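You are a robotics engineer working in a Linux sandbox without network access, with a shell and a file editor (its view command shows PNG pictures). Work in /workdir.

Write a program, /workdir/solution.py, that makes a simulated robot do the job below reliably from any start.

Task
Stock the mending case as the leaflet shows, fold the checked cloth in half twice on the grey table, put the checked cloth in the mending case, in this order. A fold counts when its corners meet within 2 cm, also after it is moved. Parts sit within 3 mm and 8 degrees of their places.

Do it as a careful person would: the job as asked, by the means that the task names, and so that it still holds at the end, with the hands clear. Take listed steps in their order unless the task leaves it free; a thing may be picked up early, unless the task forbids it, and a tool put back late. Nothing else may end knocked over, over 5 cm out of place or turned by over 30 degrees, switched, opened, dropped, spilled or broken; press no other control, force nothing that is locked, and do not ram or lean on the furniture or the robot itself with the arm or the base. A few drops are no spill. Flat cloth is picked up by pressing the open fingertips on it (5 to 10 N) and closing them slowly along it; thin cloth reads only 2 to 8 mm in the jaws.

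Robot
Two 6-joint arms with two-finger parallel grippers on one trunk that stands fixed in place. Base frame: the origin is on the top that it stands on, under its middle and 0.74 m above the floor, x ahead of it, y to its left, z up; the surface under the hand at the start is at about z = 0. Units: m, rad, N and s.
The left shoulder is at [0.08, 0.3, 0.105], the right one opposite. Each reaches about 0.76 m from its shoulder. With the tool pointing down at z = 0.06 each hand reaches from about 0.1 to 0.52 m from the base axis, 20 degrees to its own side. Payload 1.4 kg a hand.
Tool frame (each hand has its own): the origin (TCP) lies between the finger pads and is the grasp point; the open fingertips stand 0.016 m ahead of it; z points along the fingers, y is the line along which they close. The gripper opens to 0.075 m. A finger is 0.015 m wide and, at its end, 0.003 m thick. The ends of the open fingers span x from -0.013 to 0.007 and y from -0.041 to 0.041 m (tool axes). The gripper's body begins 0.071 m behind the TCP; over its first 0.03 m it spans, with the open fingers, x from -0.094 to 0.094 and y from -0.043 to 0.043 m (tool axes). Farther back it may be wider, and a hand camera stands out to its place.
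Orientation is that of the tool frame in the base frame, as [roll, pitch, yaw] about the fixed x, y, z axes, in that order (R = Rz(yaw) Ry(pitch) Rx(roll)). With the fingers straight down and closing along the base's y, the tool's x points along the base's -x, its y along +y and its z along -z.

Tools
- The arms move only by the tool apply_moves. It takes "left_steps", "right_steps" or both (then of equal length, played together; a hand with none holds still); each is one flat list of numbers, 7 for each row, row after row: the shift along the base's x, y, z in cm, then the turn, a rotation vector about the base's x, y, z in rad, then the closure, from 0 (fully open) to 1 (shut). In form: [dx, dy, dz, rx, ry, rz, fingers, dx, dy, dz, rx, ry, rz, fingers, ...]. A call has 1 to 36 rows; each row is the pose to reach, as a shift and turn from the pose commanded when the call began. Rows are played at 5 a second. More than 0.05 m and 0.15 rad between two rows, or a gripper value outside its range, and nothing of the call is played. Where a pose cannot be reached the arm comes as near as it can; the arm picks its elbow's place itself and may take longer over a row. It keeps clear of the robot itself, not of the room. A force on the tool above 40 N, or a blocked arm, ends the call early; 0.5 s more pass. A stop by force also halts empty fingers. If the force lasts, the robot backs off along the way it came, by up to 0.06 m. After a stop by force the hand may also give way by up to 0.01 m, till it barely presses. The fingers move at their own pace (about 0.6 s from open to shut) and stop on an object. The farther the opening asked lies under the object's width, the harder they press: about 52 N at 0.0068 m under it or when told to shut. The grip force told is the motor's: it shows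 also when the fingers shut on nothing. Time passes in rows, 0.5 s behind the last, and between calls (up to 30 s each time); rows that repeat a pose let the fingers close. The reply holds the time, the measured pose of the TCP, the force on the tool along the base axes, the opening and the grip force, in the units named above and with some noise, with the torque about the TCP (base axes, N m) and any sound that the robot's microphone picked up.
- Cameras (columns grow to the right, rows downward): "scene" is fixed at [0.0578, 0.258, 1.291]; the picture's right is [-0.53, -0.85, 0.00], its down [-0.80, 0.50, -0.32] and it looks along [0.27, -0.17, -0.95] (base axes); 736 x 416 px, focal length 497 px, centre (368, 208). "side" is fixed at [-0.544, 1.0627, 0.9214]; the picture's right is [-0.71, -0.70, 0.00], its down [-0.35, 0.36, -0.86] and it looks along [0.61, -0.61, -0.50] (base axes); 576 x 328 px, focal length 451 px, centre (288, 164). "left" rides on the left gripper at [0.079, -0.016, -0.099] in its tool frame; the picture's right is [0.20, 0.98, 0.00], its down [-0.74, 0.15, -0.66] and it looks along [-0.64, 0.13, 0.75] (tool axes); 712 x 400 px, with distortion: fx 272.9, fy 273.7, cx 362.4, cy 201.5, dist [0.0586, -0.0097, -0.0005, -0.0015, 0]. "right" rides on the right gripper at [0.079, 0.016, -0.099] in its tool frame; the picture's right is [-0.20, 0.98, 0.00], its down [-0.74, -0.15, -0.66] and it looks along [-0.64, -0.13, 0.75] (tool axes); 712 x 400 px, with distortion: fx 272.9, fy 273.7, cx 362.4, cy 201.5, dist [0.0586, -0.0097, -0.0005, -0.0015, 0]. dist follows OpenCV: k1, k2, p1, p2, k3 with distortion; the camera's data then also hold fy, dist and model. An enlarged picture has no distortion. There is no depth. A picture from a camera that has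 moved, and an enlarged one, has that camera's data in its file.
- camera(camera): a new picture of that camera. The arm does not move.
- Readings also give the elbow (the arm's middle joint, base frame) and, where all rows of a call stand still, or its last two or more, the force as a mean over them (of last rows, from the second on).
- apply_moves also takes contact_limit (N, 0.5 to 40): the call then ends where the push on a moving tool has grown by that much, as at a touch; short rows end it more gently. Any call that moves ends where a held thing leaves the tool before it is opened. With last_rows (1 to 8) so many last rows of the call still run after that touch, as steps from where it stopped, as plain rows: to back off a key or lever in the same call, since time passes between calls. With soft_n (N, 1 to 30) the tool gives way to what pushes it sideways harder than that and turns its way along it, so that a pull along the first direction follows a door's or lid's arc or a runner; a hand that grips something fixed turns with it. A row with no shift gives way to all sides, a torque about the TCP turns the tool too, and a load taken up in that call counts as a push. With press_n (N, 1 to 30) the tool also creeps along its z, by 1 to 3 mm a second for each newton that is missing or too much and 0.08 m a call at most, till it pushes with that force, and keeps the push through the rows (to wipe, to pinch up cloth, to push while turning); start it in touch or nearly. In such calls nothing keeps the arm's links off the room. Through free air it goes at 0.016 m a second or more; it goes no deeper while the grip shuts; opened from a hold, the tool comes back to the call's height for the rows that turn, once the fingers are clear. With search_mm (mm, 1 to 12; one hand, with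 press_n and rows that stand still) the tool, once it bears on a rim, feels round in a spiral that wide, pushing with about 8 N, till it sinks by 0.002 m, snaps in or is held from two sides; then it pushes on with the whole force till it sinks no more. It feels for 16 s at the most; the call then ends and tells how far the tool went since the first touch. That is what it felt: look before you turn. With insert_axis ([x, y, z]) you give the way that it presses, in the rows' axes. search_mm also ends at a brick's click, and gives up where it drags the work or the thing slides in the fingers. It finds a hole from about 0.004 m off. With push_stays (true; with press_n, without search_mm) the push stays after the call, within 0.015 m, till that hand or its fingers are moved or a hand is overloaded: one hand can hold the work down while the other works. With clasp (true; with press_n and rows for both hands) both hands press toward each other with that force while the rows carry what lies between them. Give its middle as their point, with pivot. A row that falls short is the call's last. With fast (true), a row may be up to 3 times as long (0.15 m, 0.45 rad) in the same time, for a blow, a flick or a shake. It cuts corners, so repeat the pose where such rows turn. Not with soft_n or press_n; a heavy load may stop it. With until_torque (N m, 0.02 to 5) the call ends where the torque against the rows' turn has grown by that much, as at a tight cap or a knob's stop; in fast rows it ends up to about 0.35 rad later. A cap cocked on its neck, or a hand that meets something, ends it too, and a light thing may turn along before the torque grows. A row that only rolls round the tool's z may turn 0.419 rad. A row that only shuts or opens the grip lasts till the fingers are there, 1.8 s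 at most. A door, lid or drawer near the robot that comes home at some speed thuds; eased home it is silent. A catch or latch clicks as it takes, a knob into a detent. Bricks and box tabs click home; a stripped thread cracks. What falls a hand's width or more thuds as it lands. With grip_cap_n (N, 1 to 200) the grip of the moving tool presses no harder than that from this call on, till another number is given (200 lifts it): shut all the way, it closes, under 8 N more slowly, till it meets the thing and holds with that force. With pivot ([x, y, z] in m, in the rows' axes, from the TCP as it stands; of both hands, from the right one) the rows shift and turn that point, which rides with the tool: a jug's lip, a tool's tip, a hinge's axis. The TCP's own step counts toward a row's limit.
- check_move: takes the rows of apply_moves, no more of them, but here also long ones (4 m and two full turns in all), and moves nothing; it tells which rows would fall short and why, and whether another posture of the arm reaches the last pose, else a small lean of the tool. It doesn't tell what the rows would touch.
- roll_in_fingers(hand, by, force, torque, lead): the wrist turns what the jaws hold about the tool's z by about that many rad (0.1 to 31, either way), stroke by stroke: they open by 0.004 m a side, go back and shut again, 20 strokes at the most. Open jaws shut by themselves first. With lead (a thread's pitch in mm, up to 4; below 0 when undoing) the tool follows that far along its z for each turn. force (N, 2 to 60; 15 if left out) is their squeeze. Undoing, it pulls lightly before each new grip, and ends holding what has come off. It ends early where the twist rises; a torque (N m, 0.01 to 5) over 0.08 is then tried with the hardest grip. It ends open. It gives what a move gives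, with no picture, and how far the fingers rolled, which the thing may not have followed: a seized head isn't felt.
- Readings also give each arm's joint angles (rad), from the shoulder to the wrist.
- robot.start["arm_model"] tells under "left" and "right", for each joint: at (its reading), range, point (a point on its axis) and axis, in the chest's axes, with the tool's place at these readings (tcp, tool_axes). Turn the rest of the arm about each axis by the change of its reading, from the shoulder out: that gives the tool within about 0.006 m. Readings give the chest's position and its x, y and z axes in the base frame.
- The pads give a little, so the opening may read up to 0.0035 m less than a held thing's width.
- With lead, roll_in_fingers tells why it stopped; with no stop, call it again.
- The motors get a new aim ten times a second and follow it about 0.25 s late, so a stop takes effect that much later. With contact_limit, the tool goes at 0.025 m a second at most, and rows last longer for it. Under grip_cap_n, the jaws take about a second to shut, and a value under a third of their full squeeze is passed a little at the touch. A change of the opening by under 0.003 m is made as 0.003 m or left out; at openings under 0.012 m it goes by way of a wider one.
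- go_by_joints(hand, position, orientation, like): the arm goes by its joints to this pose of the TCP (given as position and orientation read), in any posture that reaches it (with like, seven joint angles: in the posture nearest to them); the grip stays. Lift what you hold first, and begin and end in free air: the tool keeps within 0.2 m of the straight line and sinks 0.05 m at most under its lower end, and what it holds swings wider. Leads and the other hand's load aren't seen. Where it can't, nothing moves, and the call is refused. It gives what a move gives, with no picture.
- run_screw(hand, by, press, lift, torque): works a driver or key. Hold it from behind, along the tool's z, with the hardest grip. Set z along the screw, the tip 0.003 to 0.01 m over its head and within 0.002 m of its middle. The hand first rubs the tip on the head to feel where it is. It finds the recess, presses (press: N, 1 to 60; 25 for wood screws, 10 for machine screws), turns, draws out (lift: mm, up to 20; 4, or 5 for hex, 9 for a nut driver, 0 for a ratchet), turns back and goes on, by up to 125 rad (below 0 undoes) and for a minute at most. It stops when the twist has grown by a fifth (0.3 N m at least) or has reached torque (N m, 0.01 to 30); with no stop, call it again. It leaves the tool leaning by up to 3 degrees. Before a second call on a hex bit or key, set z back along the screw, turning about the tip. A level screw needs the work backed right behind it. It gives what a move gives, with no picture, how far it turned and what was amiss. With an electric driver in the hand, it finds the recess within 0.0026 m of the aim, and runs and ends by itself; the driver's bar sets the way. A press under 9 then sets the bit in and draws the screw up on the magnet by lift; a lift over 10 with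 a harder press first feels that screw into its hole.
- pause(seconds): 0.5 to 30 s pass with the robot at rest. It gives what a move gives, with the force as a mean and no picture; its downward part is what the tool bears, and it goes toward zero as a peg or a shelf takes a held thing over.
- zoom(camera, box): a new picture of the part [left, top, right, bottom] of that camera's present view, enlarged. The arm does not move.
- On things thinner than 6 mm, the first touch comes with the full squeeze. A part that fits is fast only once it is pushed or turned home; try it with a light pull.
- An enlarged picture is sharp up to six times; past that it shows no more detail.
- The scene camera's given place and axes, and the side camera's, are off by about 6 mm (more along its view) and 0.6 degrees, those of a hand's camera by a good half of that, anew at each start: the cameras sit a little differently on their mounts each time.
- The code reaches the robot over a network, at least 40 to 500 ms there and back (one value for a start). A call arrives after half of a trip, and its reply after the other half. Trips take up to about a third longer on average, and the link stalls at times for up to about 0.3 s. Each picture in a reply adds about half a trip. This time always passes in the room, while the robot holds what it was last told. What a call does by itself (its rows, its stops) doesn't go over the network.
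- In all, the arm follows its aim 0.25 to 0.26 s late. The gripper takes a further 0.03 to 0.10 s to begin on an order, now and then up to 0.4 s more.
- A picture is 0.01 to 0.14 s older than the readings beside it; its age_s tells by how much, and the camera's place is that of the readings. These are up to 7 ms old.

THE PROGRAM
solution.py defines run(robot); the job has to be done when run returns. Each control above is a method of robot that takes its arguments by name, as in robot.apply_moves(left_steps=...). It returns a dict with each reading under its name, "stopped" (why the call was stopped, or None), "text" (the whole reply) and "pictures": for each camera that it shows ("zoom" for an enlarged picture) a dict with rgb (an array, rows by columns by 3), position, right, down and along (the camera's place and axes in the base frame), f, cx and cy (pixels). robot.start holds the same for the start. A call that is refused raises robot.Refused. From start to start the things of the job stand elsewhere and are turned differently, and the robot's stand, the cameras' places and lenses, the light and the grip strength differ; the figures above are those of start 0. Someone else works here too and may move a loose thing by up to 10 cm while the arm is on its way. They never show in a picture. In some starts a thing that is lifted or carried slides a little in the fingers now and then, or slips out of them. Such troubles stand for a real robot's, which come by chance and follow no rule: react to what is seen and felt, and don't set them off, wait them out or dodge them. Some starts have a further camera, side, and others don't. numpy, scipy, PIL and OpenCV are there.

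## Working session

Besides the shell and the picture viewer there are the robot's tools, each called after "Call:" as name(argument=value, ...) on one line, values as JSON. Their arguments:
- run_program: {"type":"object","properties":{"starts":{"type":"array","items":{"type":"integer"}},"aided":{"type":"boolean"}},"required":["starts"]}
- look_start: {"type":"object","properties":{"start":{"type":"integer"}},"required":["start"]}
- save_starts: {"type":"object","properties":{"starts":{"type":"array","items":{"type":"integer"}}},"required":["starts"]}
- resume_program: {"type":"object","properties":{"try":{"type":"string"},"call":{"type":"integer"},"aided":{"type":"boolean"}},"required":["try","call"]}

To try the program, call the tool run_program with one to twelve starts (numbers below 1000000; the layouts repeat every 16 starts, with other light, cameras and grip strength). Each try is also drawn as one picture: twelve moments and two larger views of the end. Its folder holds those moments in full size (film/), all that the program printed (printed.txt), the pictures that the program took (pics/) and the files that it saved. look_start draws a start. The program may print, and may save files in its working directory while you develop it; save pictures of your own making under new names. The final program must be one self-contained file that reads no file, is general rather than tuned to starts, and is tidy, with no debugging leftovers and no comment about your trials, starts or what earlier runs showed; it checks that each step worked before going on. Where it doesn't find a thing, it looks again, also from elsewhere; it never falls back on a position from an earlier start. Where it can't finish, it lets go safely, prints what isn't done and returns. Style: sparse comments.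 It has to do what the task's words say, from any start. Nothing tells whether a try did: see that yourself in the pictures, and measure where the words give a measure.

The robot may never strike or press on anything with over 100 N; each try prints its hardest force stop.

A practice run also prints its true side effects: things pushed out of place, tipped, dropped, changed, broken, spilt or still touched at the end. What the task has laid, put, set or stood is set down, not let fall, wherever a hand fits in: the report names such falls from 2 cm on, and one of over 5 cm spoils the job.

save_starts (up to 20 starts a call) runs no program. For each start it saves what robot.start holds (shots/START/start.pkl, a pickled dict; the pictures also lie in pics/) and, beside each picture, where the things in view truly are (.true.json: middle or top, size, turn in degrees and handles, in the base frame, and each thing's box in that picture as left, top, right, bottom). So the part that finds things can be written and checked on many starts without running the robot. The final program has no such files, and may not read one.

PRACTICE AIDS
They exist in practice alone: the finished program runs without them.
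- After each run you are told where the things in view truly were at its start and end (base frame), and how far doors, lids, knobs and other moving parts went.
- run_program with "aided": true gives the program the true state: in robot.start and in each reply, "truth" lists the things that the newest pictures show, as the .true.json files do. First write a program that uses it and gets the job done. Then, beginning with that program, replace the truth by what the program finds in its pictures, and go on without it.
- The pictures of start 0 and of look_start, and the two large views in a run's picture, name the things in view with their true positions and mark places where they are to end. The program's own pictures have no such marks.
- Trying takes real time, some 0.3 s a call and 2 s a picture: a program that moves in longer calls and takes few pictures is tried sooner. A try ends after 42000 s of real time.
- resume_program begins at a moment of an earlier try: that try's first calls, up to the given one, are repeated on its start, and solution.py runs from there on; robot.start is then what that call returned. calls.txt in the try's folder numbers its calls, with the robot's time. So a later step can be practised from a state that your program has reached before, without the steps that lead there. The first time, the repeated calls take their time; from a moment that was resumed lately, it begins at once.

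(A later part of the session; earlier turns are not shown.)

Call:
run_program(starts=[406,410,45,415,0,403,414,13,404,109,405,401], aided=true)

```text
start 406: the program ran to its end; ended at 496 s after 307 calls; force stops 0; side effects: none; picture: runs/183_start406/film.png
truly, at the start (base frame, m): cotton spool middle [0.381, -0.362, 0.017], turned -148.0 degrees; cotton spool middle [0.199, -0.219, 0.017], turned 176.0 degrees; cotton spool middle [0.358, -0.48, 0.017], turned -150.0 degrees; cotton spool middle [0.137, -0.377, 0.017], turned 28.0 degrees; cotton spool middle [0.444, -0.449, 0.017], turned 179.0 degrees; pin pot middle [0.237, -0.303, 0.013], turned 19.0 degrees; thimble middle [0.129, -0.243, 0.011], turned -41.0 degrees; needle tube middle [0.496, -0.3, 0.031], turned -67.0 degrees; tape measure middle [0.555, -0.318, 0.008], turned -37.0 degrees; checked cloth middle [0.4, 0.235, 0.001], its own corners [[0.222, 0.401, 0.002], [0.237, 0.067, 0.001], [0.569, 0.076, 0.001], [0.554, 0.409, 0.001]], 100% lying open; grey table top [0.348, 0.08, 0.0], turned -90.0 degrees; mending case top [0.441, -0.142, 0.005], turned -90.0 degrees; mending case middle [0.398, -0.142, 0.017], turned -90.0 degrees; mending kit leaflet middle [0.666, 0.253, 0.143], turned -89.0 degrees
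truly, at the end (base frame, m): cotton spool middle [0.381, -0.362, 0.017], turned -148.0 degrees; cotton spool middle [0.199, -0.219, 0.017], turned 176.0 degrees; cotton spool middle [0.358, -0.48, 0.017], turned -150.0 degrees; cotton spool middle [0.137, -0.377, 0.017], turned 28.0 degrees; cotton spool middle [0.444, -0.449, 0.017], turned 179.0 degrees; pin pot middle [0.237, -0.303, 0.013], turned 19.0 degrees; thimble middle [0.129, -0.243, 0.011], turned -41.0 degrees; needle tube middle [0.496, -0.3, 0.031], turned -67.0 degrees; tape measure middle [0.555, -0.318, 0.008], turned -37.0 degrees; checked cloth middle [0.462, -0.151, 0.01], its own corners [[0.39, -0.059, 0.02], [0.384, -0.08, 0.006], [0.393, -0.069, 0.006], [0.387, -0.067, 0.014]], 26% lying open; grey table top [0.348, 0.08, 0.0], turned -90.0 degrees; mending case top [0.441, -0.142, 0.005], turned -90.0 degrees; mending case middle [0.398, -0.142, 0.017], turned -90.0 degrees; mending kit leaflet middle [0.666, 0.253, 0.143], turned -89.0 degrees

start 410: the program ran to its end; ended at 466 s after 335 calls; force stops 0; side effects: none; picture: runs/183_start410/film.png
truly, at the start (base frame, m): cotton spool middle [0.123, -0.439, 0.017], turned -124.0 degrees; cotton spool middle [0.41, -0.429, 0.017], turned -116.0 degrees; cotton spool middle [0.235, -0.405, 0.017], turned 1.0 degrees; cotton spool middle [0.623, -0.323, 0.017], turned -165.0 degrees; cotton spool middle [0.309, -0.442, 0.017], turned -82.0 degrees; pin pot middle [0.337, -0.519, 0.013], turned -90.0 degrees; thimble middle [0.503, -0.441, 0.011], turned 87.0 degrees; needle tube middle [0.338, -0.589, 0.031], turned 54.0 degrees; tape measure middle [0.554, -0.508, 0.008], turned -115.0 degrees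; checked cloth middle [0.332, 0.099, 0.001], its own corners [[0.164, 0.275, 0.002], [0.159, -0.059, 0.001], [0.492, -0.07, 0.001], [0.496, 0.264, 0.001]], 100% lying open; grey table top [0.348, -0.02, 0.0], turned -90.0 degrees; mending case top [0.441, -0.242, 0.005], turned -90.0 degrees; mending kit leaflet middle [0.666, 0.09, 0.143], turned -88.0 degrees; mending case middle [0.398, -0.242, 0.017], turned -90.0 degrees
truly, at the end (base frame, m): cotton spool middle [0.123, -0.439, 0.017], turned -124.0 degrees; cotton spool middle [0.41, -0.429, 0.017], turned -116.0 degrees; cotton spool middle [0.235, -0.405, 0.017], turned 1.0 degrees; cotton spool middle [0.623, -0.323, 0.017], turned -165.0 degrees; cotton spool middle [0.309, -0.442, 0.017], turned -82.0 degrees; pin pot middle [0.337, -0.519, 0.013], turned -90.0 degrees; thimble middle [0.503, -0.441, 0.011], turned 87.0 degrees; needle tube middle [0.338, -0.589, 0.031], turned 54.0 degrees; tape measure middle [0.554, -0.508, 0.008], turned -115.0 degrees; checked cloth middle [0.451, -0.238, 0.01], its own corners [[0.367, -0.16, 0.013], [0.374, -0.161, 0.006], [0.377, -0.155, 0.006], [0.378, -0.153, 0.011]], 27% lying open; grey table top [0.348, -0.02, 0.0], turned -90.0 degrees; mending case top [0.441, -0.242, 0.005], turned -90.0 degrees; mending kit leaflet middle [0.666, 0.09, 0.143], turned -88.0 degrees; mending case middle [0.398, -0.242, 0.017], turned -90.0 degrees

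start 45: the program ran to its end; ended at 415 s after 288 calls; force stops 0; side effects: none; picture: runs/183_start45/film.png
truly, at the start (base frame, m): cotton spool middle [0.056, -0.473, 0.017], turned -27.0 degrees; cotton spool middle [0.288, -0.62, 0.017], turned 107.0 degrees; cotton spool middle [0.468, -0.498, 0.017], turned 150.0 degrees; cotton spool middle [0.14, -0.47, 0.017], turned 128.0 degrees; cotton spool middle [0.198, -0.545, 0.017], turned -156.0 degrees; pin pot middle [0.396, -0.567, 0.013], turned 113.0 degrees; thimble middle [0.585, -0.343, 0.011], turned 150.0 degrees; needle tube middle [0.487, -0.581, 0.031], turned -117.0 degrees; tape measure middle [0.256, -0.475, 0.008], turned 70.0 degrees; checked cloth middle [0.334, 0.066, 0.001], its own corners [[0.168, 0.244, 0.002], [0.159, -0.089, 0.001], [0.491, -0.105, 0.001], [0.5, 0.229, 0.001]], 100% lying open; grey table top [0.298, -0.07, 0.0], turned -90.0 degrees; mending case top [0.391, -0.292, 0.005], turned -90.0 degrees; mending kit leaflet middle [0.613, 0.055, 0.143], turned -87.0 degrees
truly, at the end (base frame, m): cotton spool middle [0.056, -0.473, 0.017], turned -27.0 degrees; cotton spool middle [0.288, -0.62, 0.017], turned 107.0 degrees; cotton spool middle [0.468, -0.498, 0.017], turned 150.0 degrees; cotton spool middle [0.14, -0.47, 0.017], turned 128.0 degrees; cotton spool middle [0.198, -0.545, 0.017], turned -156.0 degrees; pin pot middle [0.396, -0.567, 0.013], turned 113.0 degrees; thimble middle [0.585, -0.343, 0.011], turned 150.0 degrees; needle tube middle [0.487, -0.581, 0.031], turned -117.0 degrees; tape measure middle [0.256, -0.475, 0.008], turned 70.0 degrees; checked cloth middle [0.408, -0.31, 0.01], its own corners [[0.327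, -0.239, 0.018], [0.326, -0.236, 0.006], [0.33, -0.228, 0.006], [0.327, -0.232, 0.018]], 27% lying open; grey table top [0.298, -0.07, 0.0], turned -90.0 degrees; mending case top [0.391, -0.292, 0.005], turned -90.0 degrees

start 415: the program ran to its end; ended at 630 s after 358 calls; force stops 0; side effects: none; picture: runs/183_start415/film.png
truly, at the start (base frame, m): cotton spool middle [0.34, -0.462, 0.017], turned 42.0 degrees; cotton spool middle [0.438, -0.356, 0.017], turned 110.0 degrees; cotton spool middle [0.577, -0.315, 0.017], turned -36.0 degrees; cotton spool middle [0.215, -0.371, 0.017], turned 172.0 degrees; cotton spool middle [0.581, -0.475, 0.017], turned 101.0 degrees; pin pot middle [0.191, -0.281, 0.013], turned -2.0 degrees; thimble middle [0.186, -0.18, 0.011], turned -105.0 degrees; tape measure middle [0.149, -0.461, 0.008], turned -81.0 degrees; checked cloth middle [0.335, 0.195, 0.001], its own corners [[0.136, 0.335, 0.002], [0.197, 0.007, 0.001], [0.525, 0.061, 0.001], [0.464, 0.389, 0.001]], 100% lying open; grey table top [0.348, 0.08, 0.0], turned -90.0 degrees; mending case top [0.441, -0.142, 0.005], turned -90.0 degrees; mending case middle [0.398, -0.142, 0.017], turned -90.0 degrees; mending kit leaflet middle [0.659, 0.2, 0.143], turned -88.0 degrees
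truly, at the end (base frame, m): cotton spool middle [0.34, -0.462, 0.017], turned 42.0 degrees; cotton spool middle [0.438, -0.356, 0.017], turned 110.0 degrees; cotton spool middle [0.577, -0.315, 0.017], turned -36.0 degrees; cotton spool middle [0.215, -0.371, 0.017], turned 172.0 degrees; cotton spool middle [0.581, -0.475, 0.017], turned 101.0 degrees; pin pot middle [0.191, -0.281, 0.013], turned -2.0 degrees; thimble middle [0.186, -0.18, 0.011], turned -105.0 degrees; needle tube middle [0.269, -0.467, 0.031], turned -115.0 degrees; tape measure middle [0.149, -0.461, 0.008], turned -81.0 degrees; checked cloth middle [0.442, -0.144, 0.011], its own corners [[0.373, -0.06, 0.013], [0.362, -0.069, 0.006], [0.364, -0.072, 0.008], [0.375, -0.052, 0.011]], 25% lying open; grey table top [0.348, 0.08, 0.0], turned -90.0 degrees; mending case top [0.441, -0.142, 0.005], turned -90.0 degrees; mending case middle [0.398, -0.142, 0.017], turned -90.0 degrees

start 0: the program ran to its end; ended at 577 s after 310 calls; force stops 0; side effects: none; picture: runs/183_start0/film.png
truly, at the start (base frame, m): cotton spool middle [0.608, -0.289, 0.017], turned -85.0 degrees; cotton spool middle [0.57, -0.341, 0.017], turned -99.0 degrees; cotton spool middle [0.171, -0.197, 0.017], turned 55.0 degrees; cotton spool middle [0.337, -0.315, 0.017], turned 88.0 degrees; cotton spool middle [0.617, -0.213, 0.017], turned -111.0 degrees; pin pot middle [0.293, -0.381, 0.013], turned 149.0 degrees; thimble middle [0.333, -0.47, 0.011], turned -112.0 degrees; needle tube middle [0.398, -0.299, 0.031], turned 33.0 degrees; tape measure middle [0.475, -0.467, 0.008], turned -158.0 degrees; checked cloth middle [0.386, 0.232, 0.001], its own corners [[0.227,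 0.417, 0.002], [0.205, 0.084, 0.001], [0.536, 0.055, 0.001], [0.559, 0.388, 0.001]], 100% lying open; grey table top [0.348, 0.08, 0.0], turned -90.0 degrees; mending case top [0.441, -0.142, 0.005], turned -90.0 degrees; mending case middle [0.398, -0.142, 0.017], turned -90.0 degrees; mending kit leaflet middle [0.647, 0.203, 0.143], turned -90.0 degrees
truly, at the end (base frame, m): cotton spool middle [0.608, -0.289, 0.017], turned -85.0 degrees; cotton spool middle [0.57, -0.341, 0.017], turned -99.0 degrees; cotton spool middle [0.171, -0.197, 0.017], turned 55.0 degrees; cotton spool middle [0.337, -0.315, 0.017], turned 88.0 degrees; cotton spool middle [0.617, -0.213, 0.017], turned -111.0 degrees; pin pot middle [0.293, -0.381, 0.013], turned 149.0 degrees; thimble middle [0.333, -0.47, 0.011], turned -112.0 degrees; needle tube middle [0.398, -0.299, 0.031], turned 33.0 degrees; tape measure middle [0.475, -0.467, 0.008], turned -158.0 degrees; checked cloth middle [0.457, -0.15, 0.01], its own corners [[0.389, -0.062, 0.015], [0.376, -0.081, 0.006], [0.379, -0.071, 0.006], [0.381, -0.061, 0.012]], 27% lying open; grey table top [0.348, 0.08, 0.0], turned -90.0 degrees; mending case top [0.441, -0.142, 0.005], turned -90.0 degrees; mending case middle [0.398, -0.142, 0.017], turned -90.0 degrees; mending kit leaflet middle [0.647, 0.203, 0.143], turned -90.0 degrees

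start 403: the program ran to its end; ended at 413 s after 295 calls; force stops 0; side effects: none; picture: runs/183_start403/film.png
truly, at the start (base frame, m): cotton spool middle [0.429, -0.584, 0.017], turned 102.0 degrees; cotton spool middle [0.557, -0.492, 0.017], turned -61.0 degrees; cotton spool middle [0.473, -0.566, 0.017], turned -85.0 degrees; cotton spool middle [-0.007, -0.446, 0.017], turned 120.0 degrees; cotton spool middle [0.31, -0.71, 0.017], turned 102.0 degrees; pin pot middle [0.603, -0.441, 0.013], turned -161.0 degrees; thimble middle [0.214, -0.69, 0.011], turned 23.0 degrees; needle tube middle [0.584, -0.56, 0.031], turned -131.0 degrees; tape measure middle [0.243, -0.606, 0.008], turned 13.0 degrees; checked cloth middle [0.323, -0.017, 0.001], its own corners [[0.105, 0.092, 0.002], [0.213, -0.224, 0.001], [0.529, -0.122, 0.001], [0.421, 0.194, 0.001]], 100% lying open; grey table top [0.298, -0.17, 0.0], turned -90.0 degrees; mending case top [0.391, -0.392, 0.005], turned -90.0 degrees; mending kit leaflet middle [0.614, 0.011, 0.143], turned -91.0 degrees; mending case middle [0.348, -0.392, 0.017], turned -90.0 degrees
truly, at the end (base frame, m): cotton spool middle [0.429, -0.584, 0.017], turned 102.0 degrees; cotton spool middle [0.557, -0.492, 0.017], turned -61.0 degrees; cotton spool middle [0.473, -0.566, 0.017], turned -85.0 degrees; cotton spool middle [-0.007, -0.446, 0.017], turned 120.0 degrees; cotton spool middle [0.31, -0.71, 0.017], turned 102.0 degrees; pin pot middle [0.603, -0.441, 0.013], turned -161.0 degrees; thimble middle [0.214, -0.69, 0.011], turned 23.0 degrees; needle tube middle [0.584, -0.56, 0.031], turned -131.0 degrees; tape measure middle [0.243, -0.606, 0.008], turned 13.0 degrees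; checked cloth middle [0.404, -0.42, 0.01], its own corners [[0.339, -0.337, 0.019], [0.334, -0.334, 0.006], [0.338, -0.327, 0.007], [0.344, -0.328, 0.015]], 27% lying open; grey table top [0.298, -0.17, 0.0], turned -90.0 degrees; mending case top [0.389, -0.417, 0.005], turned -93.0 degrees; mending case middle [0.346, -0.415, 0.017], turned -93.0 degrees; mending kit leaflet middle [0.614, 0.011, 0.143], turned -91.0 degrees

start 414: the program ran to its end; ended at 516 s after 342 calls; force stops 0; side effects: none; picture: runs/183_start414/film.png
truly, at the start (base frame, m): cotton spool middle [0.465, -0.314, 0.017], turned 29.0 degrees; cotton spool middle [0.592, -0.308, 0.017], turned -33.0 degrees; cotton spool middle [0.27, -0.454, 0.017], turned 60.0 degrees; cotton spool middle [0.146, -0.342, 0.017], turned 137.0 degrees; cotton spool middle [0.273, -0.372, 0.017], turned 65.0 degrees; pin pot middle [0.342, -0.43, 0.013], turned 57.0 degrees; thimble middle [0.162, -0.124, 0.011], turned 9.0 degrees; needle tube middle [0.473, -0.396, 0.031], turned -18.0 degrees; tape measure middle [0.331, -0.327, 0.008], turned -177.0 degrees; checked cloth middle [0.369, 0.211, 0.001], its own corners [[0.194, 0.38, 0.002], [0.203, 0.046, 0.001], [0.536, 0.049, 0.001], [0.526, 0.383, 0.001]], 100% lying open; grey table top [0.348, 0.08, 0.0], turned -90.0 degrees; mending case top [0.441, -0.142, 0.005], turned -90.0 degrees; mending case middle [0.398, -0.142, 0.017], turned -90.0 degrees; mending kit leaflet middle [0.674, 0.284, 0.143], turned -91.0 degrees
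truly, at the end (base frame, m): cotton spool middle [0.465, -0.314, 0.017], turned 29.0 degrees; cotton spool middle [0.592, -0.308, 0.017], turned -33.0 degrees; cotton spool middle [0.27, -0.454, 0.017], turned 60.0 degrees; cotton spool middle [0.146, -0.342, 0.017], turned 137.0 degrees; cotton spool middle [0.273, -0.372, 0.017], turned 65.0 degrees; pin pot middle [0.342, -0.43, 0.013], turned 57.0 degrees; thimble middle [0.162, -0.124, 0.011], turned 9.0 degrees; needle tube middle [0.473, -0.396, 0.031], turned -18.0 degrees; tape measure middle [0.331, -0.327, 0.008], turned -177.0 degrees; checked cloth middle [0.452, -0.162, 0.01], its own corners [[0.374, -0.085, 0.013], [0.364, -0.097, 0.006], [0.371, -0.087, 0.006], [0.365, -0.089, 0.018]], 27% lying open; grey table top [0.348, 0.08, 0.0], turned -90.0 degrees; mending case top [0.441, -0.142, 0.005], turned -90.0 degrees; mending case middle [0.398, -0.142, 0.017], turned -90.0 degrees

start 13: the program ran to its end; ended at 463 s after 314 calls; force stops 0; side effects: none; picture: runs/183_start13/film.png
truly, at the start (base frame, m): cotton spool middle [0.056, -0.473, 0.017], turned -27.0 degrees; cotton spool middle [0.288, -0.62, 0.017], turned 107.0 degrees; cotton spool middle [0.468, -0.498, 0.017], turned 150.0 degrees; cotton spool middle [0.14, -0.47, 0.017], turned 128.0 degrees; cotton spool middle [0.198, -0.545, 0.017], turned -156.0 degrees; pin pot middle [0.396, -0.567, 0.013], turned 113.0 degrees; thimble middle [0.585, -0.343, 0.011], turned 150.0 degrees; needle tube middle [0.487, -0.581, 0.031], turned -117.0 degrees; tape measure middle [0.256, -0.475, 0.008], turned 70.0 degrees; checked cloth middle [0.334, 0.066, 0.001], its own corners [[0.168, 0.244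, 0.002], [0.159, -0.089, 0.001], [0.491, -0.105, 0.001], [0.5, 0.229, 0.001]], 100% lying open; grey table top [0.298, -0.07, 0.0], turned -90.0 degrees; mending case top [0.391, -0.292, 0.005], turned -90.0 degrees; mending kit leaflet middle [0.613, 0.055, 0.143], turned -87.0 degrees
truly, at the end (base frame, m): cotton spool middle [0.056, -0.473, 0.017], turned -27.0 degrees; cotton spool middle [0.288, -0.62, 0.017], turned 107.0 degrees; cotton spool middle [0.468, -0.498, 0.017], turned 150.0 degrees; cotton spool middle [0.14, -0.47, 0.017], turned 128.0 degrees; cotton spool middle [0.198, -0.545, 0.017], turned -156.0 degrees; pin pot middle [0.396, -0.567, 0.013], turned 113.0 degrees; thimble middle [0.585, -0.343, 0.011], turned 150.0 degrees; needle tube middle [0.487, -0.581, 0.031], turned -117.0 degrees; tape measure middle [0.256, -0.475, 0.008], turned 70.0 degrees; checked cloth middle [0.396, -0.291, 0.012], its own corners [[0.314, -0.21, 0.018], [0.324, -0.221, 0.006], [0.321, -0.222, 0.007], [0.328, -0.196, 0.01]], 26% lying open; grey table top [0.298, -0.07, 0.0], turned -90.0 degrees; mending case top [0.391, -0.292, 0.005], turned -90.0 degrees

start 404: the program ran to its end; ended at 435 s after 273 calls; force stops 0; side effects: none; picture: runs/183_start404/film.png
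truly, at the start (base frame, m): cotton spool middle [0.238, -0.55, 0.017], turned -22.0 degrees; cotton spool middle [0.297, -0.564, 0.017], turned -26.0 degrees; cotton spool middle [0.179, -0.671, 0.017], turned -90.0 degrees; cotton spool middle [0.074, -0.525, 0.017], turned -172.0 degrees; cotton spool middle [0.421, -0.557, 0.017], turned 168.0 degrees; pin pot middle [0.36, -0.617, 0.013], turned -133.0 degrees; thimble middle [0.366, -0.712, 0.011], turned -142.0 degrees; needle tube middle [0.007, -0.447, 0.031], turned -57.0 degrees; tape measure middle [0.113, -0.59, 0.008], turned 7.0 degrees; checked cloth middle [0.284, -0.082, 0.001], its own corners [[0.092, 0.068, 0.002], [0.136, -0.263, 0.001], [0.466, -0.226, 0.001], [0.423, 0.105, 0.001]], 100% lying open; grey table top [0.298, -0.17, 0.0], turned -90.0 degrees; mending case top [0.391, -0.392, 0.005], turned -90.0 degrees; mending case middle [0.348, -0.392, 0.017], turned -90.0 degrees; mending kit leaflet middle [0.611, -0.083, 0.143], turned -89.0 degrees
truly, at the end (base frame, m): cotton spool middle [0.238, -0.55, 0.017], turned -22.0 degrees; cotton spool middle [0.297, -0.564, 0.017], turned -26.0 degrees; cotton spool middle [0.179, -0.671, 0.017], turned -90.0 degrees; cotton spool middle [0.074, -0.525, 0.017], turned -172.0 degrees; cotton spool middle [0.421, -0.557, 0.017], turned 168.0 degrees; pin pot middle [0.36, -0.617, 0.013], turned -133.0 degrees; thimble middle [0.366, -0.712, 0.011], turned -142.0 degrees; needle tube middle [0.007, -0.447, 0.031], turned -57.0 degrees; tape measure middle [0.113, -0.59, 0.008], turned 7.0 degrees; checked cloth middle [0.406, -0.405, 0.009], its own corners [[0.332, -0.337, 0.017], [0.322, -0.333, 0.006], [0.323, -0.32, 0.007], [0.328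, -0.327, 0.02]], 28% lying open; grey table top [0.298, -0.17, 0.0], turned -90.0 degrees; mending case top [0.391, -0.392, 0.005], turned -90.0 degrees; mending case middle [0.348, -0.392, 0.017], turned -90.0 degrees

start 109: the program ran to its end; ended at 395 s after 290 calls; force stops 0; side effects: none; picture: runs/183_start109/film.png
truly, at the start (base frame, m): cotton spool middle [0.056, -0.473, 0.017], turned -27.0 degrees; cotton spool middle [0.288, -0.62, 0.017], turned 107.0 degrees; cotton spool middle [0.468, -0.498, 0.017], turned 150.0 degrees; cotton spool middle [0.14, -0.47, 0.017], turned 128.0 degrees; cotton spool middle [0.198, -0.545, 0.017], turned -156.0 degrees; pin pot middle [0.396, -0.567, 0.013], turned 113.0 degrees; thimble middle [0.585, -0.343, 0.011], turned 150.0 degrees; needle tube middle [0.487, -0.581, 0.031], turned -117.0 degrees; tape measure middle [0.256, -0.475, 0.008], turned 70.0 degrees; checked cloth middle [0.334, 0.066, 0.001], its own corners [[0.168, 0.244, 0.002], [0.159, -0.089, 0.001], [0.491, -0.105, 0.001], [0.5, 0.229, 0.001]], 100% lying open; grey table top [0.298, -0.07, 0.0], turned -90.0 degrees; mending case top [0.391, -0.292, 0.005], turned -90.0 degrees; mending kit leaflet middle [0.613, 0.055, 0.143], turned -87.0 degrees
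truly, at the end (base frame, m): cotton spool middle [0.056, -0.473, 0.017], turned -27.0 degrees; cotton spool middle [0.288, -0.62, 0.017], turned 107.0 degrees; cotton spool middle [0.468, -0.498, 0.017], turned 150.0 degrees; cotton spool middle [0.14, -0.47, 0.017], turned 128.0 degrees; cotton spool middle [0.198, -0.545, 0.017], turned -156.0 degrees; pin pot middle [0.396, -0.567, 0.013], turned 113.0 degrees; thimble middle [0.585, -0.343, 0.011], turned 150.0 degrees; needle tube middle [0.487, -0.581, 0.031], turned -117.0 degrees; tape measure middle [0.256, -0.475, 0.008], turned 70.0 degrees; checked cloth middle [0.409, -0.301, 0.009], its own corners [[0.342, -0.215, 0.02], [0.341, -0.218, 0.006], [0.34, -0.213, 0.008], [0.342, -0.207, 0.018]], 27% lying open; grey table top [0.298, -0.07, 0.0], turned -90.0 degrees; mending case top [0.391, -0.292, 0.005], turned -90.0 degrees

start 405: the program ran to its end; ended at 559 s after 383 calls; force stops 1, the hardest at 50 N; side effects: none; picture: runs/183_start405/film.png
truly, at the start (base frame, m): cotton spool middle [0.391, -0.34, 0.017], turned 119.0 degrees; cotton spool middle [0.42, -0.41, 0.017], turned 96.0 degrees; cotton spool middle [0.271, -0.38, 0.017], turned 52.0 degrees; cotton spool middle [0.318, -0.478, 0.017], turned -21.0 degrees; cotton spool middle [0.153, -0.262, 0.017], turned 86.0 degrees; pin pot middle [0.335, -0.321, 0.013], turned 126.0 degrees; thimble middle [0.583, -0.333, 0.011], turned 71.0 degrees; needle tube middle [0.445, -0.316, 0.031], turned 153.0 degrees; tape measure middle [0.223, -0.44, 0.008], turned 131.0 degrees; checked cloth middle [0.365, 0.21, 0.001], its own corners [[0.146, 0.317, 0.002], [0.257, 0.003, 0.001], [0.572, 0.107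, 0.001], [0.461, 0.422, 0.001]], 100% lying open; mending case top [0.441, -0.142, 0.005], turned -90.0 degrees; mending case middle [0.398, -0.142, 0.017], turned -90.0 degrees; mending kit leaflet middle [0.662, 0.301, 0.143], turned -94.0 degrees
truly, at the end (base frame, m): cotton spool middle [0.391, -0.34, 0.017], turned 119.0 degrees; cotton spool middle [0.42, -0.41, 0.017], turned 96.0 degrees; cotton spool middle [0.271, -0.38, 0.017], turned 52.0 degrees; cotton spool middle [0.318, -0.478, 0.017], turned -21.0 degrees; cotton spool middle [0.153, -0.262, 0.017], turned 86.0 degrees; pin pot middle [0.335, -0.321, 0.013], turned 126.0 degrees; thimble middle [0.583, -0.333, 0.011], turned 71.0 degrees; needle tube middle [0.445, -0.316, 0.031], turned 153.0 degrees; tape measure middle [0.223, -0.44, 0.008], turned 131.0 degrees; checked cloth middle [0.452, -0.149, 0.01], its own corners [[0.383, -0.058, 0.014], [0.381, -0.06, 0.007], [0.388, -0.063, 0.008], [0.395, -0.055, 0.011]], 26% lying open; grey table top [0.348, 0.08, 0.0], turned -90.0 degrees; mending case top [0.441, -0.142, 0.005], turned -90.0 degrees; mending case middle [0.398, -0.142, 0.017], turned -90.0 degrees

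start 401: the program ran to its end; ended at 374 s after 279 calls; force stops 0; side effects: none; picture: runs/183_start401/film.png
truly, at the start (base frame, m): cotton spool middle [0.13, -0.549, 0.017], turned 121.0 degrees; cotton spool middle [0.202, -0.575, 0.017], turned -163.0 degrees; cotton spool middle [0.37, -0.457, 0.017], turned -91.0 degrees; cotton spool middle [0.022, -0.419, 0.017], turned 75.0 degrees; cotton spool middle [0.473, -0.537, 0.017], turned 107.0 degrees; pin pot middle [0.28, -0.479, 0.013], turned 41.0 degrees; thimble middle [0.557, -0.437, 0.011], turned 62.0 degrees; needle tube middle [0.431, -0.588, 0.031], turned 64.0 degrees; tape measure middle [0.617, -0.387, 0.008], turned 70.0 degrees; checked cloth middle [0.334, 0.078, 0.001], its own corners [[0.124, 0.201, 0.002], [0.21, -0.121, 0.001], [0.533, -0.041, 0.001], [0.446, 0.281, 0.001]], 100% lying open; grey table top [0.298, -0.07, 0.0], turned -90.0 degrees; mending case top [0.391, -0.292, 0.005], turned -90.0 degrees; mending case middle [0.348, -0.292, 0.017], turned -90.0 degrees; mending kit leaflet middle [0.614, 0.014, 0.143], turned -91.0 degrees
truly, at the end (base frame, m): cotton spool middle [0.13, -0.549, 0.017], turned 121.0 degrees; cotton spool middle [0.202, -0.575, 0.017], turned -163.0 degrees; cotton spool middle [0.37, -0.457, 0.017], turned -91.0 degrees; cotton spool middle [0.022, -0.419, 0.017], turned 75.0 degrees; cotton spool middle [0.473, -0.537, 0.017], turned 107.0 degrees; pin pot middle [0.28, -0.479, 0.013], turned 41.0 degrees; thimble middle [0.557, -0.437, 0.011], turned 62.0 degrees; needle tube middle [0.431, -0.588, 0.031], turned 64.0 degrees; tape measure middle [0.617, -0.387, 0.008], turned 70.0 degrees; checked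 cloth middle [0.401, -0.307, 0.01], its own corners [[0.313, -0.241, 0.018], [0.319, -0.236, 0.006], [0.319, -0.228, 0.007], [0.319, -0.232, 0.015]], 27% lying open; grey table top [0.298, -0.07, 0.0], turned -90.0 degrees; mending case top [0.391, -0.292, 0.005], turned -90.0 degrees
```

```bash
cd /workdir && python3 f18.py 183; python3 f13.py 183; python3 t116.py 183; sed -n 283,395p src/7_cloth.py
```

```text
183/410  3-0:-13,1   c0-t:15,-29  g3.2 n1 h0:-1,-19,10  h3:-6,-20,19  L:18,34,14  l-12 o:11,6,15    -6,2,8      F:0,0,8      -7,0,6     M13 13
183/45   3-0:-13,0   c0-t:13,-30  g2.6 n1 h0:0,-17,7    h3:-5,-27,19  L:14,36,14  l-10 o:8,6,15     0,-2,16     F:2,-2,12    0,-4,10    M13 17
183/403  3-0:-12,2   c0-t:11,-33  g2.7 n1 h0:-1,-10,7   h3:-5,-21,19  L:28,39,10  l -6 o:10,18,20   -4,8,10     F:4,0,11     -6,4,7     M13 16
183/401  3-0:-13,-2  c0-t:15,-31  g2.6 n1 h0:0,-19,12   h3:-5,-31,16  L:12,36,12  l -7 o:8,4,14     -2,0,14     F:6,-2,10    -2,-3,10   M13 18
183/405  3-0:-12,7   c0-t:16,-27  g2.0 n1 h0:-2,-9,6    h3:-4,-25,17  L:17,40,12  l-12 o:2,19,10    -10,8,13    F:-4,2,8     -11,5,4    M14 15
183/109  3-0:-11,8   c0-t:15,-30  g2.7 n1 h0:-2,-10,8   h3:-6,-24,22  L:17,40,13  l-11 o:0,12,12    -9,0,12     F:-4,2,12    -9,-2,8    M15 16
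183/404  3-0:-13,-2  c0-t:12,-29  g2.4 n1 h0:2,-21,3    h3:-4,-30,17  L:12,36,14  l -8 o:10,10,10   -2,4,20     F:4,8,10     -2,0,14    M17 22
183/414  3-0:-15,-2  c0-t:15,-30  g3.4 n1 h0:1,-20,9    h3:-2,-27,14  L:15,31,14  l-10 o:-2,5,12    -3,-3,13    F:-15,7,6    -2,-4,11   M22 17
183/406  3-0:-16,-2  c0-t:15,-27  g3.4 n1 h0:14,-21,4   h3:-6,-26,14  L:12,34,14  l-14 o:-7,3,19    -7,-3,11    F:-18,-2,9   -6,-6,6    M25 26
183/415  3-0:-11,0   c0-t:18,-28  g2.7 n1 h0:-1,-8,8    h3:-5,-19,21  L:16,40,14  l-10 o:7,20,30    -21,10,17   F:-14,6,6    -23,1,4    M25 23
183/0    3-0:-12,0   c0-t:17,-27  g2.9 n1 h0:14,-15,10  h3:1,-22,18   L:14,32,13  l-15 o:-4,8,20    -14,0,6     F:-21,4,8    -14,-1,2   M27 25
183/13   3-0:-9,12   c0-t:11,-28  g2.6 n2 h0:6,-20,12   h3:4,-19,8    L:22,34,13  l -8 o:4,5,27     -16,9,22    F:-8,-2,11   -26,-3,1   M27 27
12 mean [-5.6  1.8  9.4] [-9.  -1.2  7. ] [-2.5 -0.2  0.3] sd [9.1 3.4 2. ] [7.9 3.1 3.6] [2.2 1.5 0.2] M 12 12 13 13 14 15 16 21 24 25 26 27
12 mean [-2.3  1.5 10. ] [-7.6  3.7  8. ] [-3.   1.5  0.4] sd [9.  6.7 2.7] [7.8 4.5 3.4] [2.6 1.7 0.4] M 13 15 15 16 16 17 18 21 23 24 25 27
soft fail 0.50, with shift (8, -1) 0.48
183/415  towed 2,2,2          true 1,0,3,0,0,-14,-6           L16 o 7,-21    F -14,-23  M25
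183/0    towed 6,1,3,0        true 1,0,2,0,1,0,-16,-2         L14 o -4,-14   F -21,-14  M27
183/406  towed 8,4,-1,1       true 2,2,0,0,0,0,-16,0          L12 o -7,-7    F -18,-6   M25
183/414  towed 1,10,2,3       true 0,9,0,1,0,0,-12,-4         L15 o -2,-3    F -15,-2   M22
183/405  towed -12,-5         true 0,-7,0,0,-6,-2             L17 o 2,-10    F -4,-11   M14
183/109  towed 9,2,1,0        true 1,2,2,0,1,0,-15,-5         L17 o 0,-9     F -4,-9    M15
183/410  towed 2,0,0          true 0,0,0,1,0,-14,-6           L18 o 11,-6    F 0,-7     M13
183/403  towed -1,2,7,2       true 1,2,6,0,8,7,-12,-6         L28 o 10,-4    F 4,-6     M13
183/404  towed 4,4,0          true 2,4,0,0,0,-21,-6           L12 o 10,-2    F 4,-2     M17
183/45   towed 2,4,0          true 0,3,1,-1,0,-14,-6          L14 o 8,0      F 2,0      M13
183/401  towed 2,12,-1,1      true 0,10,0,0,-2,1,-12,-2       L12 o 8,-2     F 6,-2     M13
                              ((.016, 0), (.012, 1), (.008, 2), (.004, 3), (.002, 4), (.002, 4), (.002, 0), (.01, 0))], None) for arm in self.arms})
        dev_now(self.rig, 'flat')  #D
        self.leave()
        return Sheet(pose(np.mean([*self.corners.values()], 0) - CLOTH / 4 * X), [CLOTH / 2, CLOTH])


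class SecondFold(Fold):
    """The far end is turned over onto the near one. The right hand has the corners, the left one the first fold."""
    LAYERS, INSETS, DEPTHS, SPLAYS, STRETCH = 2, (.028, .032), (.03, .0285), (.6, .55), .005
    FORCE, LEAD, PUSH, FARTHEST = 14, .005, 2, 0
    TILT, LANDING = .35, -.02
    CHECK, LIFT = (.03, .035), (.03, .08)
    HIGH = (-.17, .12, .1), (-.17, .17, .2)
    NEAR = (-.069, .03, TILT),
    DOWN = (-.14, .11, .15), (-.085, .05, TILT)

    def see_corners(self, arms, toward, reach=.03):
        """The raised first fold looks nearer to the other corner than it is."""
        super().see_corners(arms, toward, reach)
        left, right = self.arms
        if left in arms:
            width = (self.corners[left] - self.corners[right]) @ self.inward(right)
            dev('NOTE width', width * 1000)  #D
            if abs(width - CLOTH / 2) > .04:
                raise Trouble('the folded cloth has not the width that it should have')
            self.corners[left] = self.corners[left] + (np.clip(width + .0165, .1645, .175) - width) * self.inward(right)

    def missed(self):
        """The right hand has also missed where the lower layer stays behind on the table."""
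        right = self.rig.right
        self.go(*[self.CHECK] * 2)
        behind = tip(right.tool) + grid(span(.006, .002) - .026, span(.03, .002)) @ [self.onward, self.inward(right)]
        covered = (cloth_evidence([right.look()], self.rig.room.grounded(behind)) > 0).mean()
        dev('NOTE behind', covered); dev_now(self.rig, 'checked')  #D
        empty = super().missed()
        arms = [arm for arm in self.arms if arm in empty or arm is right and covered > .12]
        if arms:
            self.go((.026, .014), (.026, .006))
            self.pin_and_open(.03, -1, .042, arms)
        return arms

    def track_lying_end(self, reach=.03):
        """Follow the lying end, which the pull drags along and turns a little."""
        (left, right), before = self.arms, dict(self.corners)
        self.see_corners([right], -1, reach)
        turn = rot((before[right] - self.corners[right])[1] / CLOTH * Z)
        self.onward = turn @ self.onward
        self.corners[left] = self.corners[right] + turn @ (before[left] - before[right])

    def pull_to_end(self):
        """Pull level, so that the new fold rolls on. An upper half that tows the lower one is lifted off it."""
        right, onward = self.rig.right, -.055
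        for _ in range(6):
            self.settle(onward, .021, self.TILT)
            before = self.corners[right]
            with suppress(Trouble):
                self.track_lying_end()
            towed = (self.corners[right] - before) @ self.onward
            onward -= towed
            dev('NOTE roll', onward * 1000, towed * 1000); dev_now(self.rig, 'pull')  #D
            if onward > self.LANDING - .004:
                break
            onward = min(onward + .02, self.LANDING)
            if towed > .009:
                self.go((-.058, .075, self.TILT), (-.048, .055, self.TILT), (min(onward, -.036), .033, self.TILT))

    def make(self, beside):
        self.take_up()
        self.go(self.LIFT)
        self.square_up(beside + [.28, .16, 0])
        self.splays = dict(zip(self.arms, (.68, .44)))
        dev_now(self.rig, 'lift'); dev_look(self.arms)  #D
        self.go(*self.HIGH)
        dev_now(self.rig, 'high'); dev_look(self.arms)  #D
        for stop in self.DOWN: self.go(stop); dev_look(self.arms)  #D
        if 0:  #D
            self.go(*self.DOWN)
        dev_now(self.rig, 'low')  #D
        self.track_lying_end(.05)
        self.insets = dict(zip(self.arms, np.add(self.INSETS, [-.002, .002])))
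        dev_held(self.arms)  #D
        self.go(*self.NEAR)
        self.pull_to_end()
        self.settle(self.LANDING, .01, self.TILT)
        dev_now(self.rig, 'down'); dev_step(self)  #D
        self.stroke_open(self.LANDING)
        self.leave()
        return Sheet(pose(self.corners[self.rig.right] + CLOTH / 4 * (X + Y)), [CLOTH / 2, CLOTH / 2])

    def stroke_open(self, onward):
        """Let go of the pinched ridge, which now lies folded back, and stroke it flat."""
        gaps = np.array([.008, .014, .02, .02])
        self.rig.play({arm: ([self.tool(arm, onward + gap / 2, .01, self.TILT, -gap) for gap in gaps], gaps) for arm in self.arms})
        dev_now(self.rig, 'wide')  #D
        self.go((onward + .022, .02, self.TILT, -.02), (onward + .035, .05, .2, -.02), step=.006)
        dev_now(self.rig, 'open'); dev_step(self)  #D
        left, right = self.arms
        self.insets = {left: .022, right: .042}
        self.stroke(onward - .02, 1, .066)
        dev_step(self)  #D
        self.leave()
        self.see_corners([right], -1)
        right.stand_aside(self.corners[right] + grid(span(.12, .04), span(.12, .04), [0]))
        self.arms, self.corners[left], self.insets[left], self.splays[left] = [left], self.corners[right], 0, .1
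        self.onward = rot(PI / 4 * Z) @ self.onward
        left.travel(self.tool(left, -.07, .05))
        self.stroke(-.058, 1, .072)


TOW_PATH = [(.11, -.015), (.07, -.01), (.035, -.005), (0, 0), (-.055, .018), (-.102, -.008), (-.106, -.055), (-.086, -.095)]


def astride(corner, lean, inward, height, gap):
```

```bash
cd /workdir && python3 vw.py "dev_look:l:4:.25,0,.75 dev_look:l:5:.25,0,.75 dev_look:l:7:.25,0,.75 dev_look:r:7:0,0,.75 dev_step:r:0:0,0,.75 dev_step:l:0:.25,0,.75" 183/{406,410,45,415,0,403} && cp v/a.png v/b.png && python3 vw.py "dev_look:l:4:.25,0,.75 dev_look:l:5:.25,0,.75 dev_look:l:7:.25,0,.75 dev_look:r:7:0,0,.75 dev_step:r:0:0,0,.75 dev_step:l:0:.25,0,.75" 183/{414,13,404,109,405,401}
```

```text
(no output)
```

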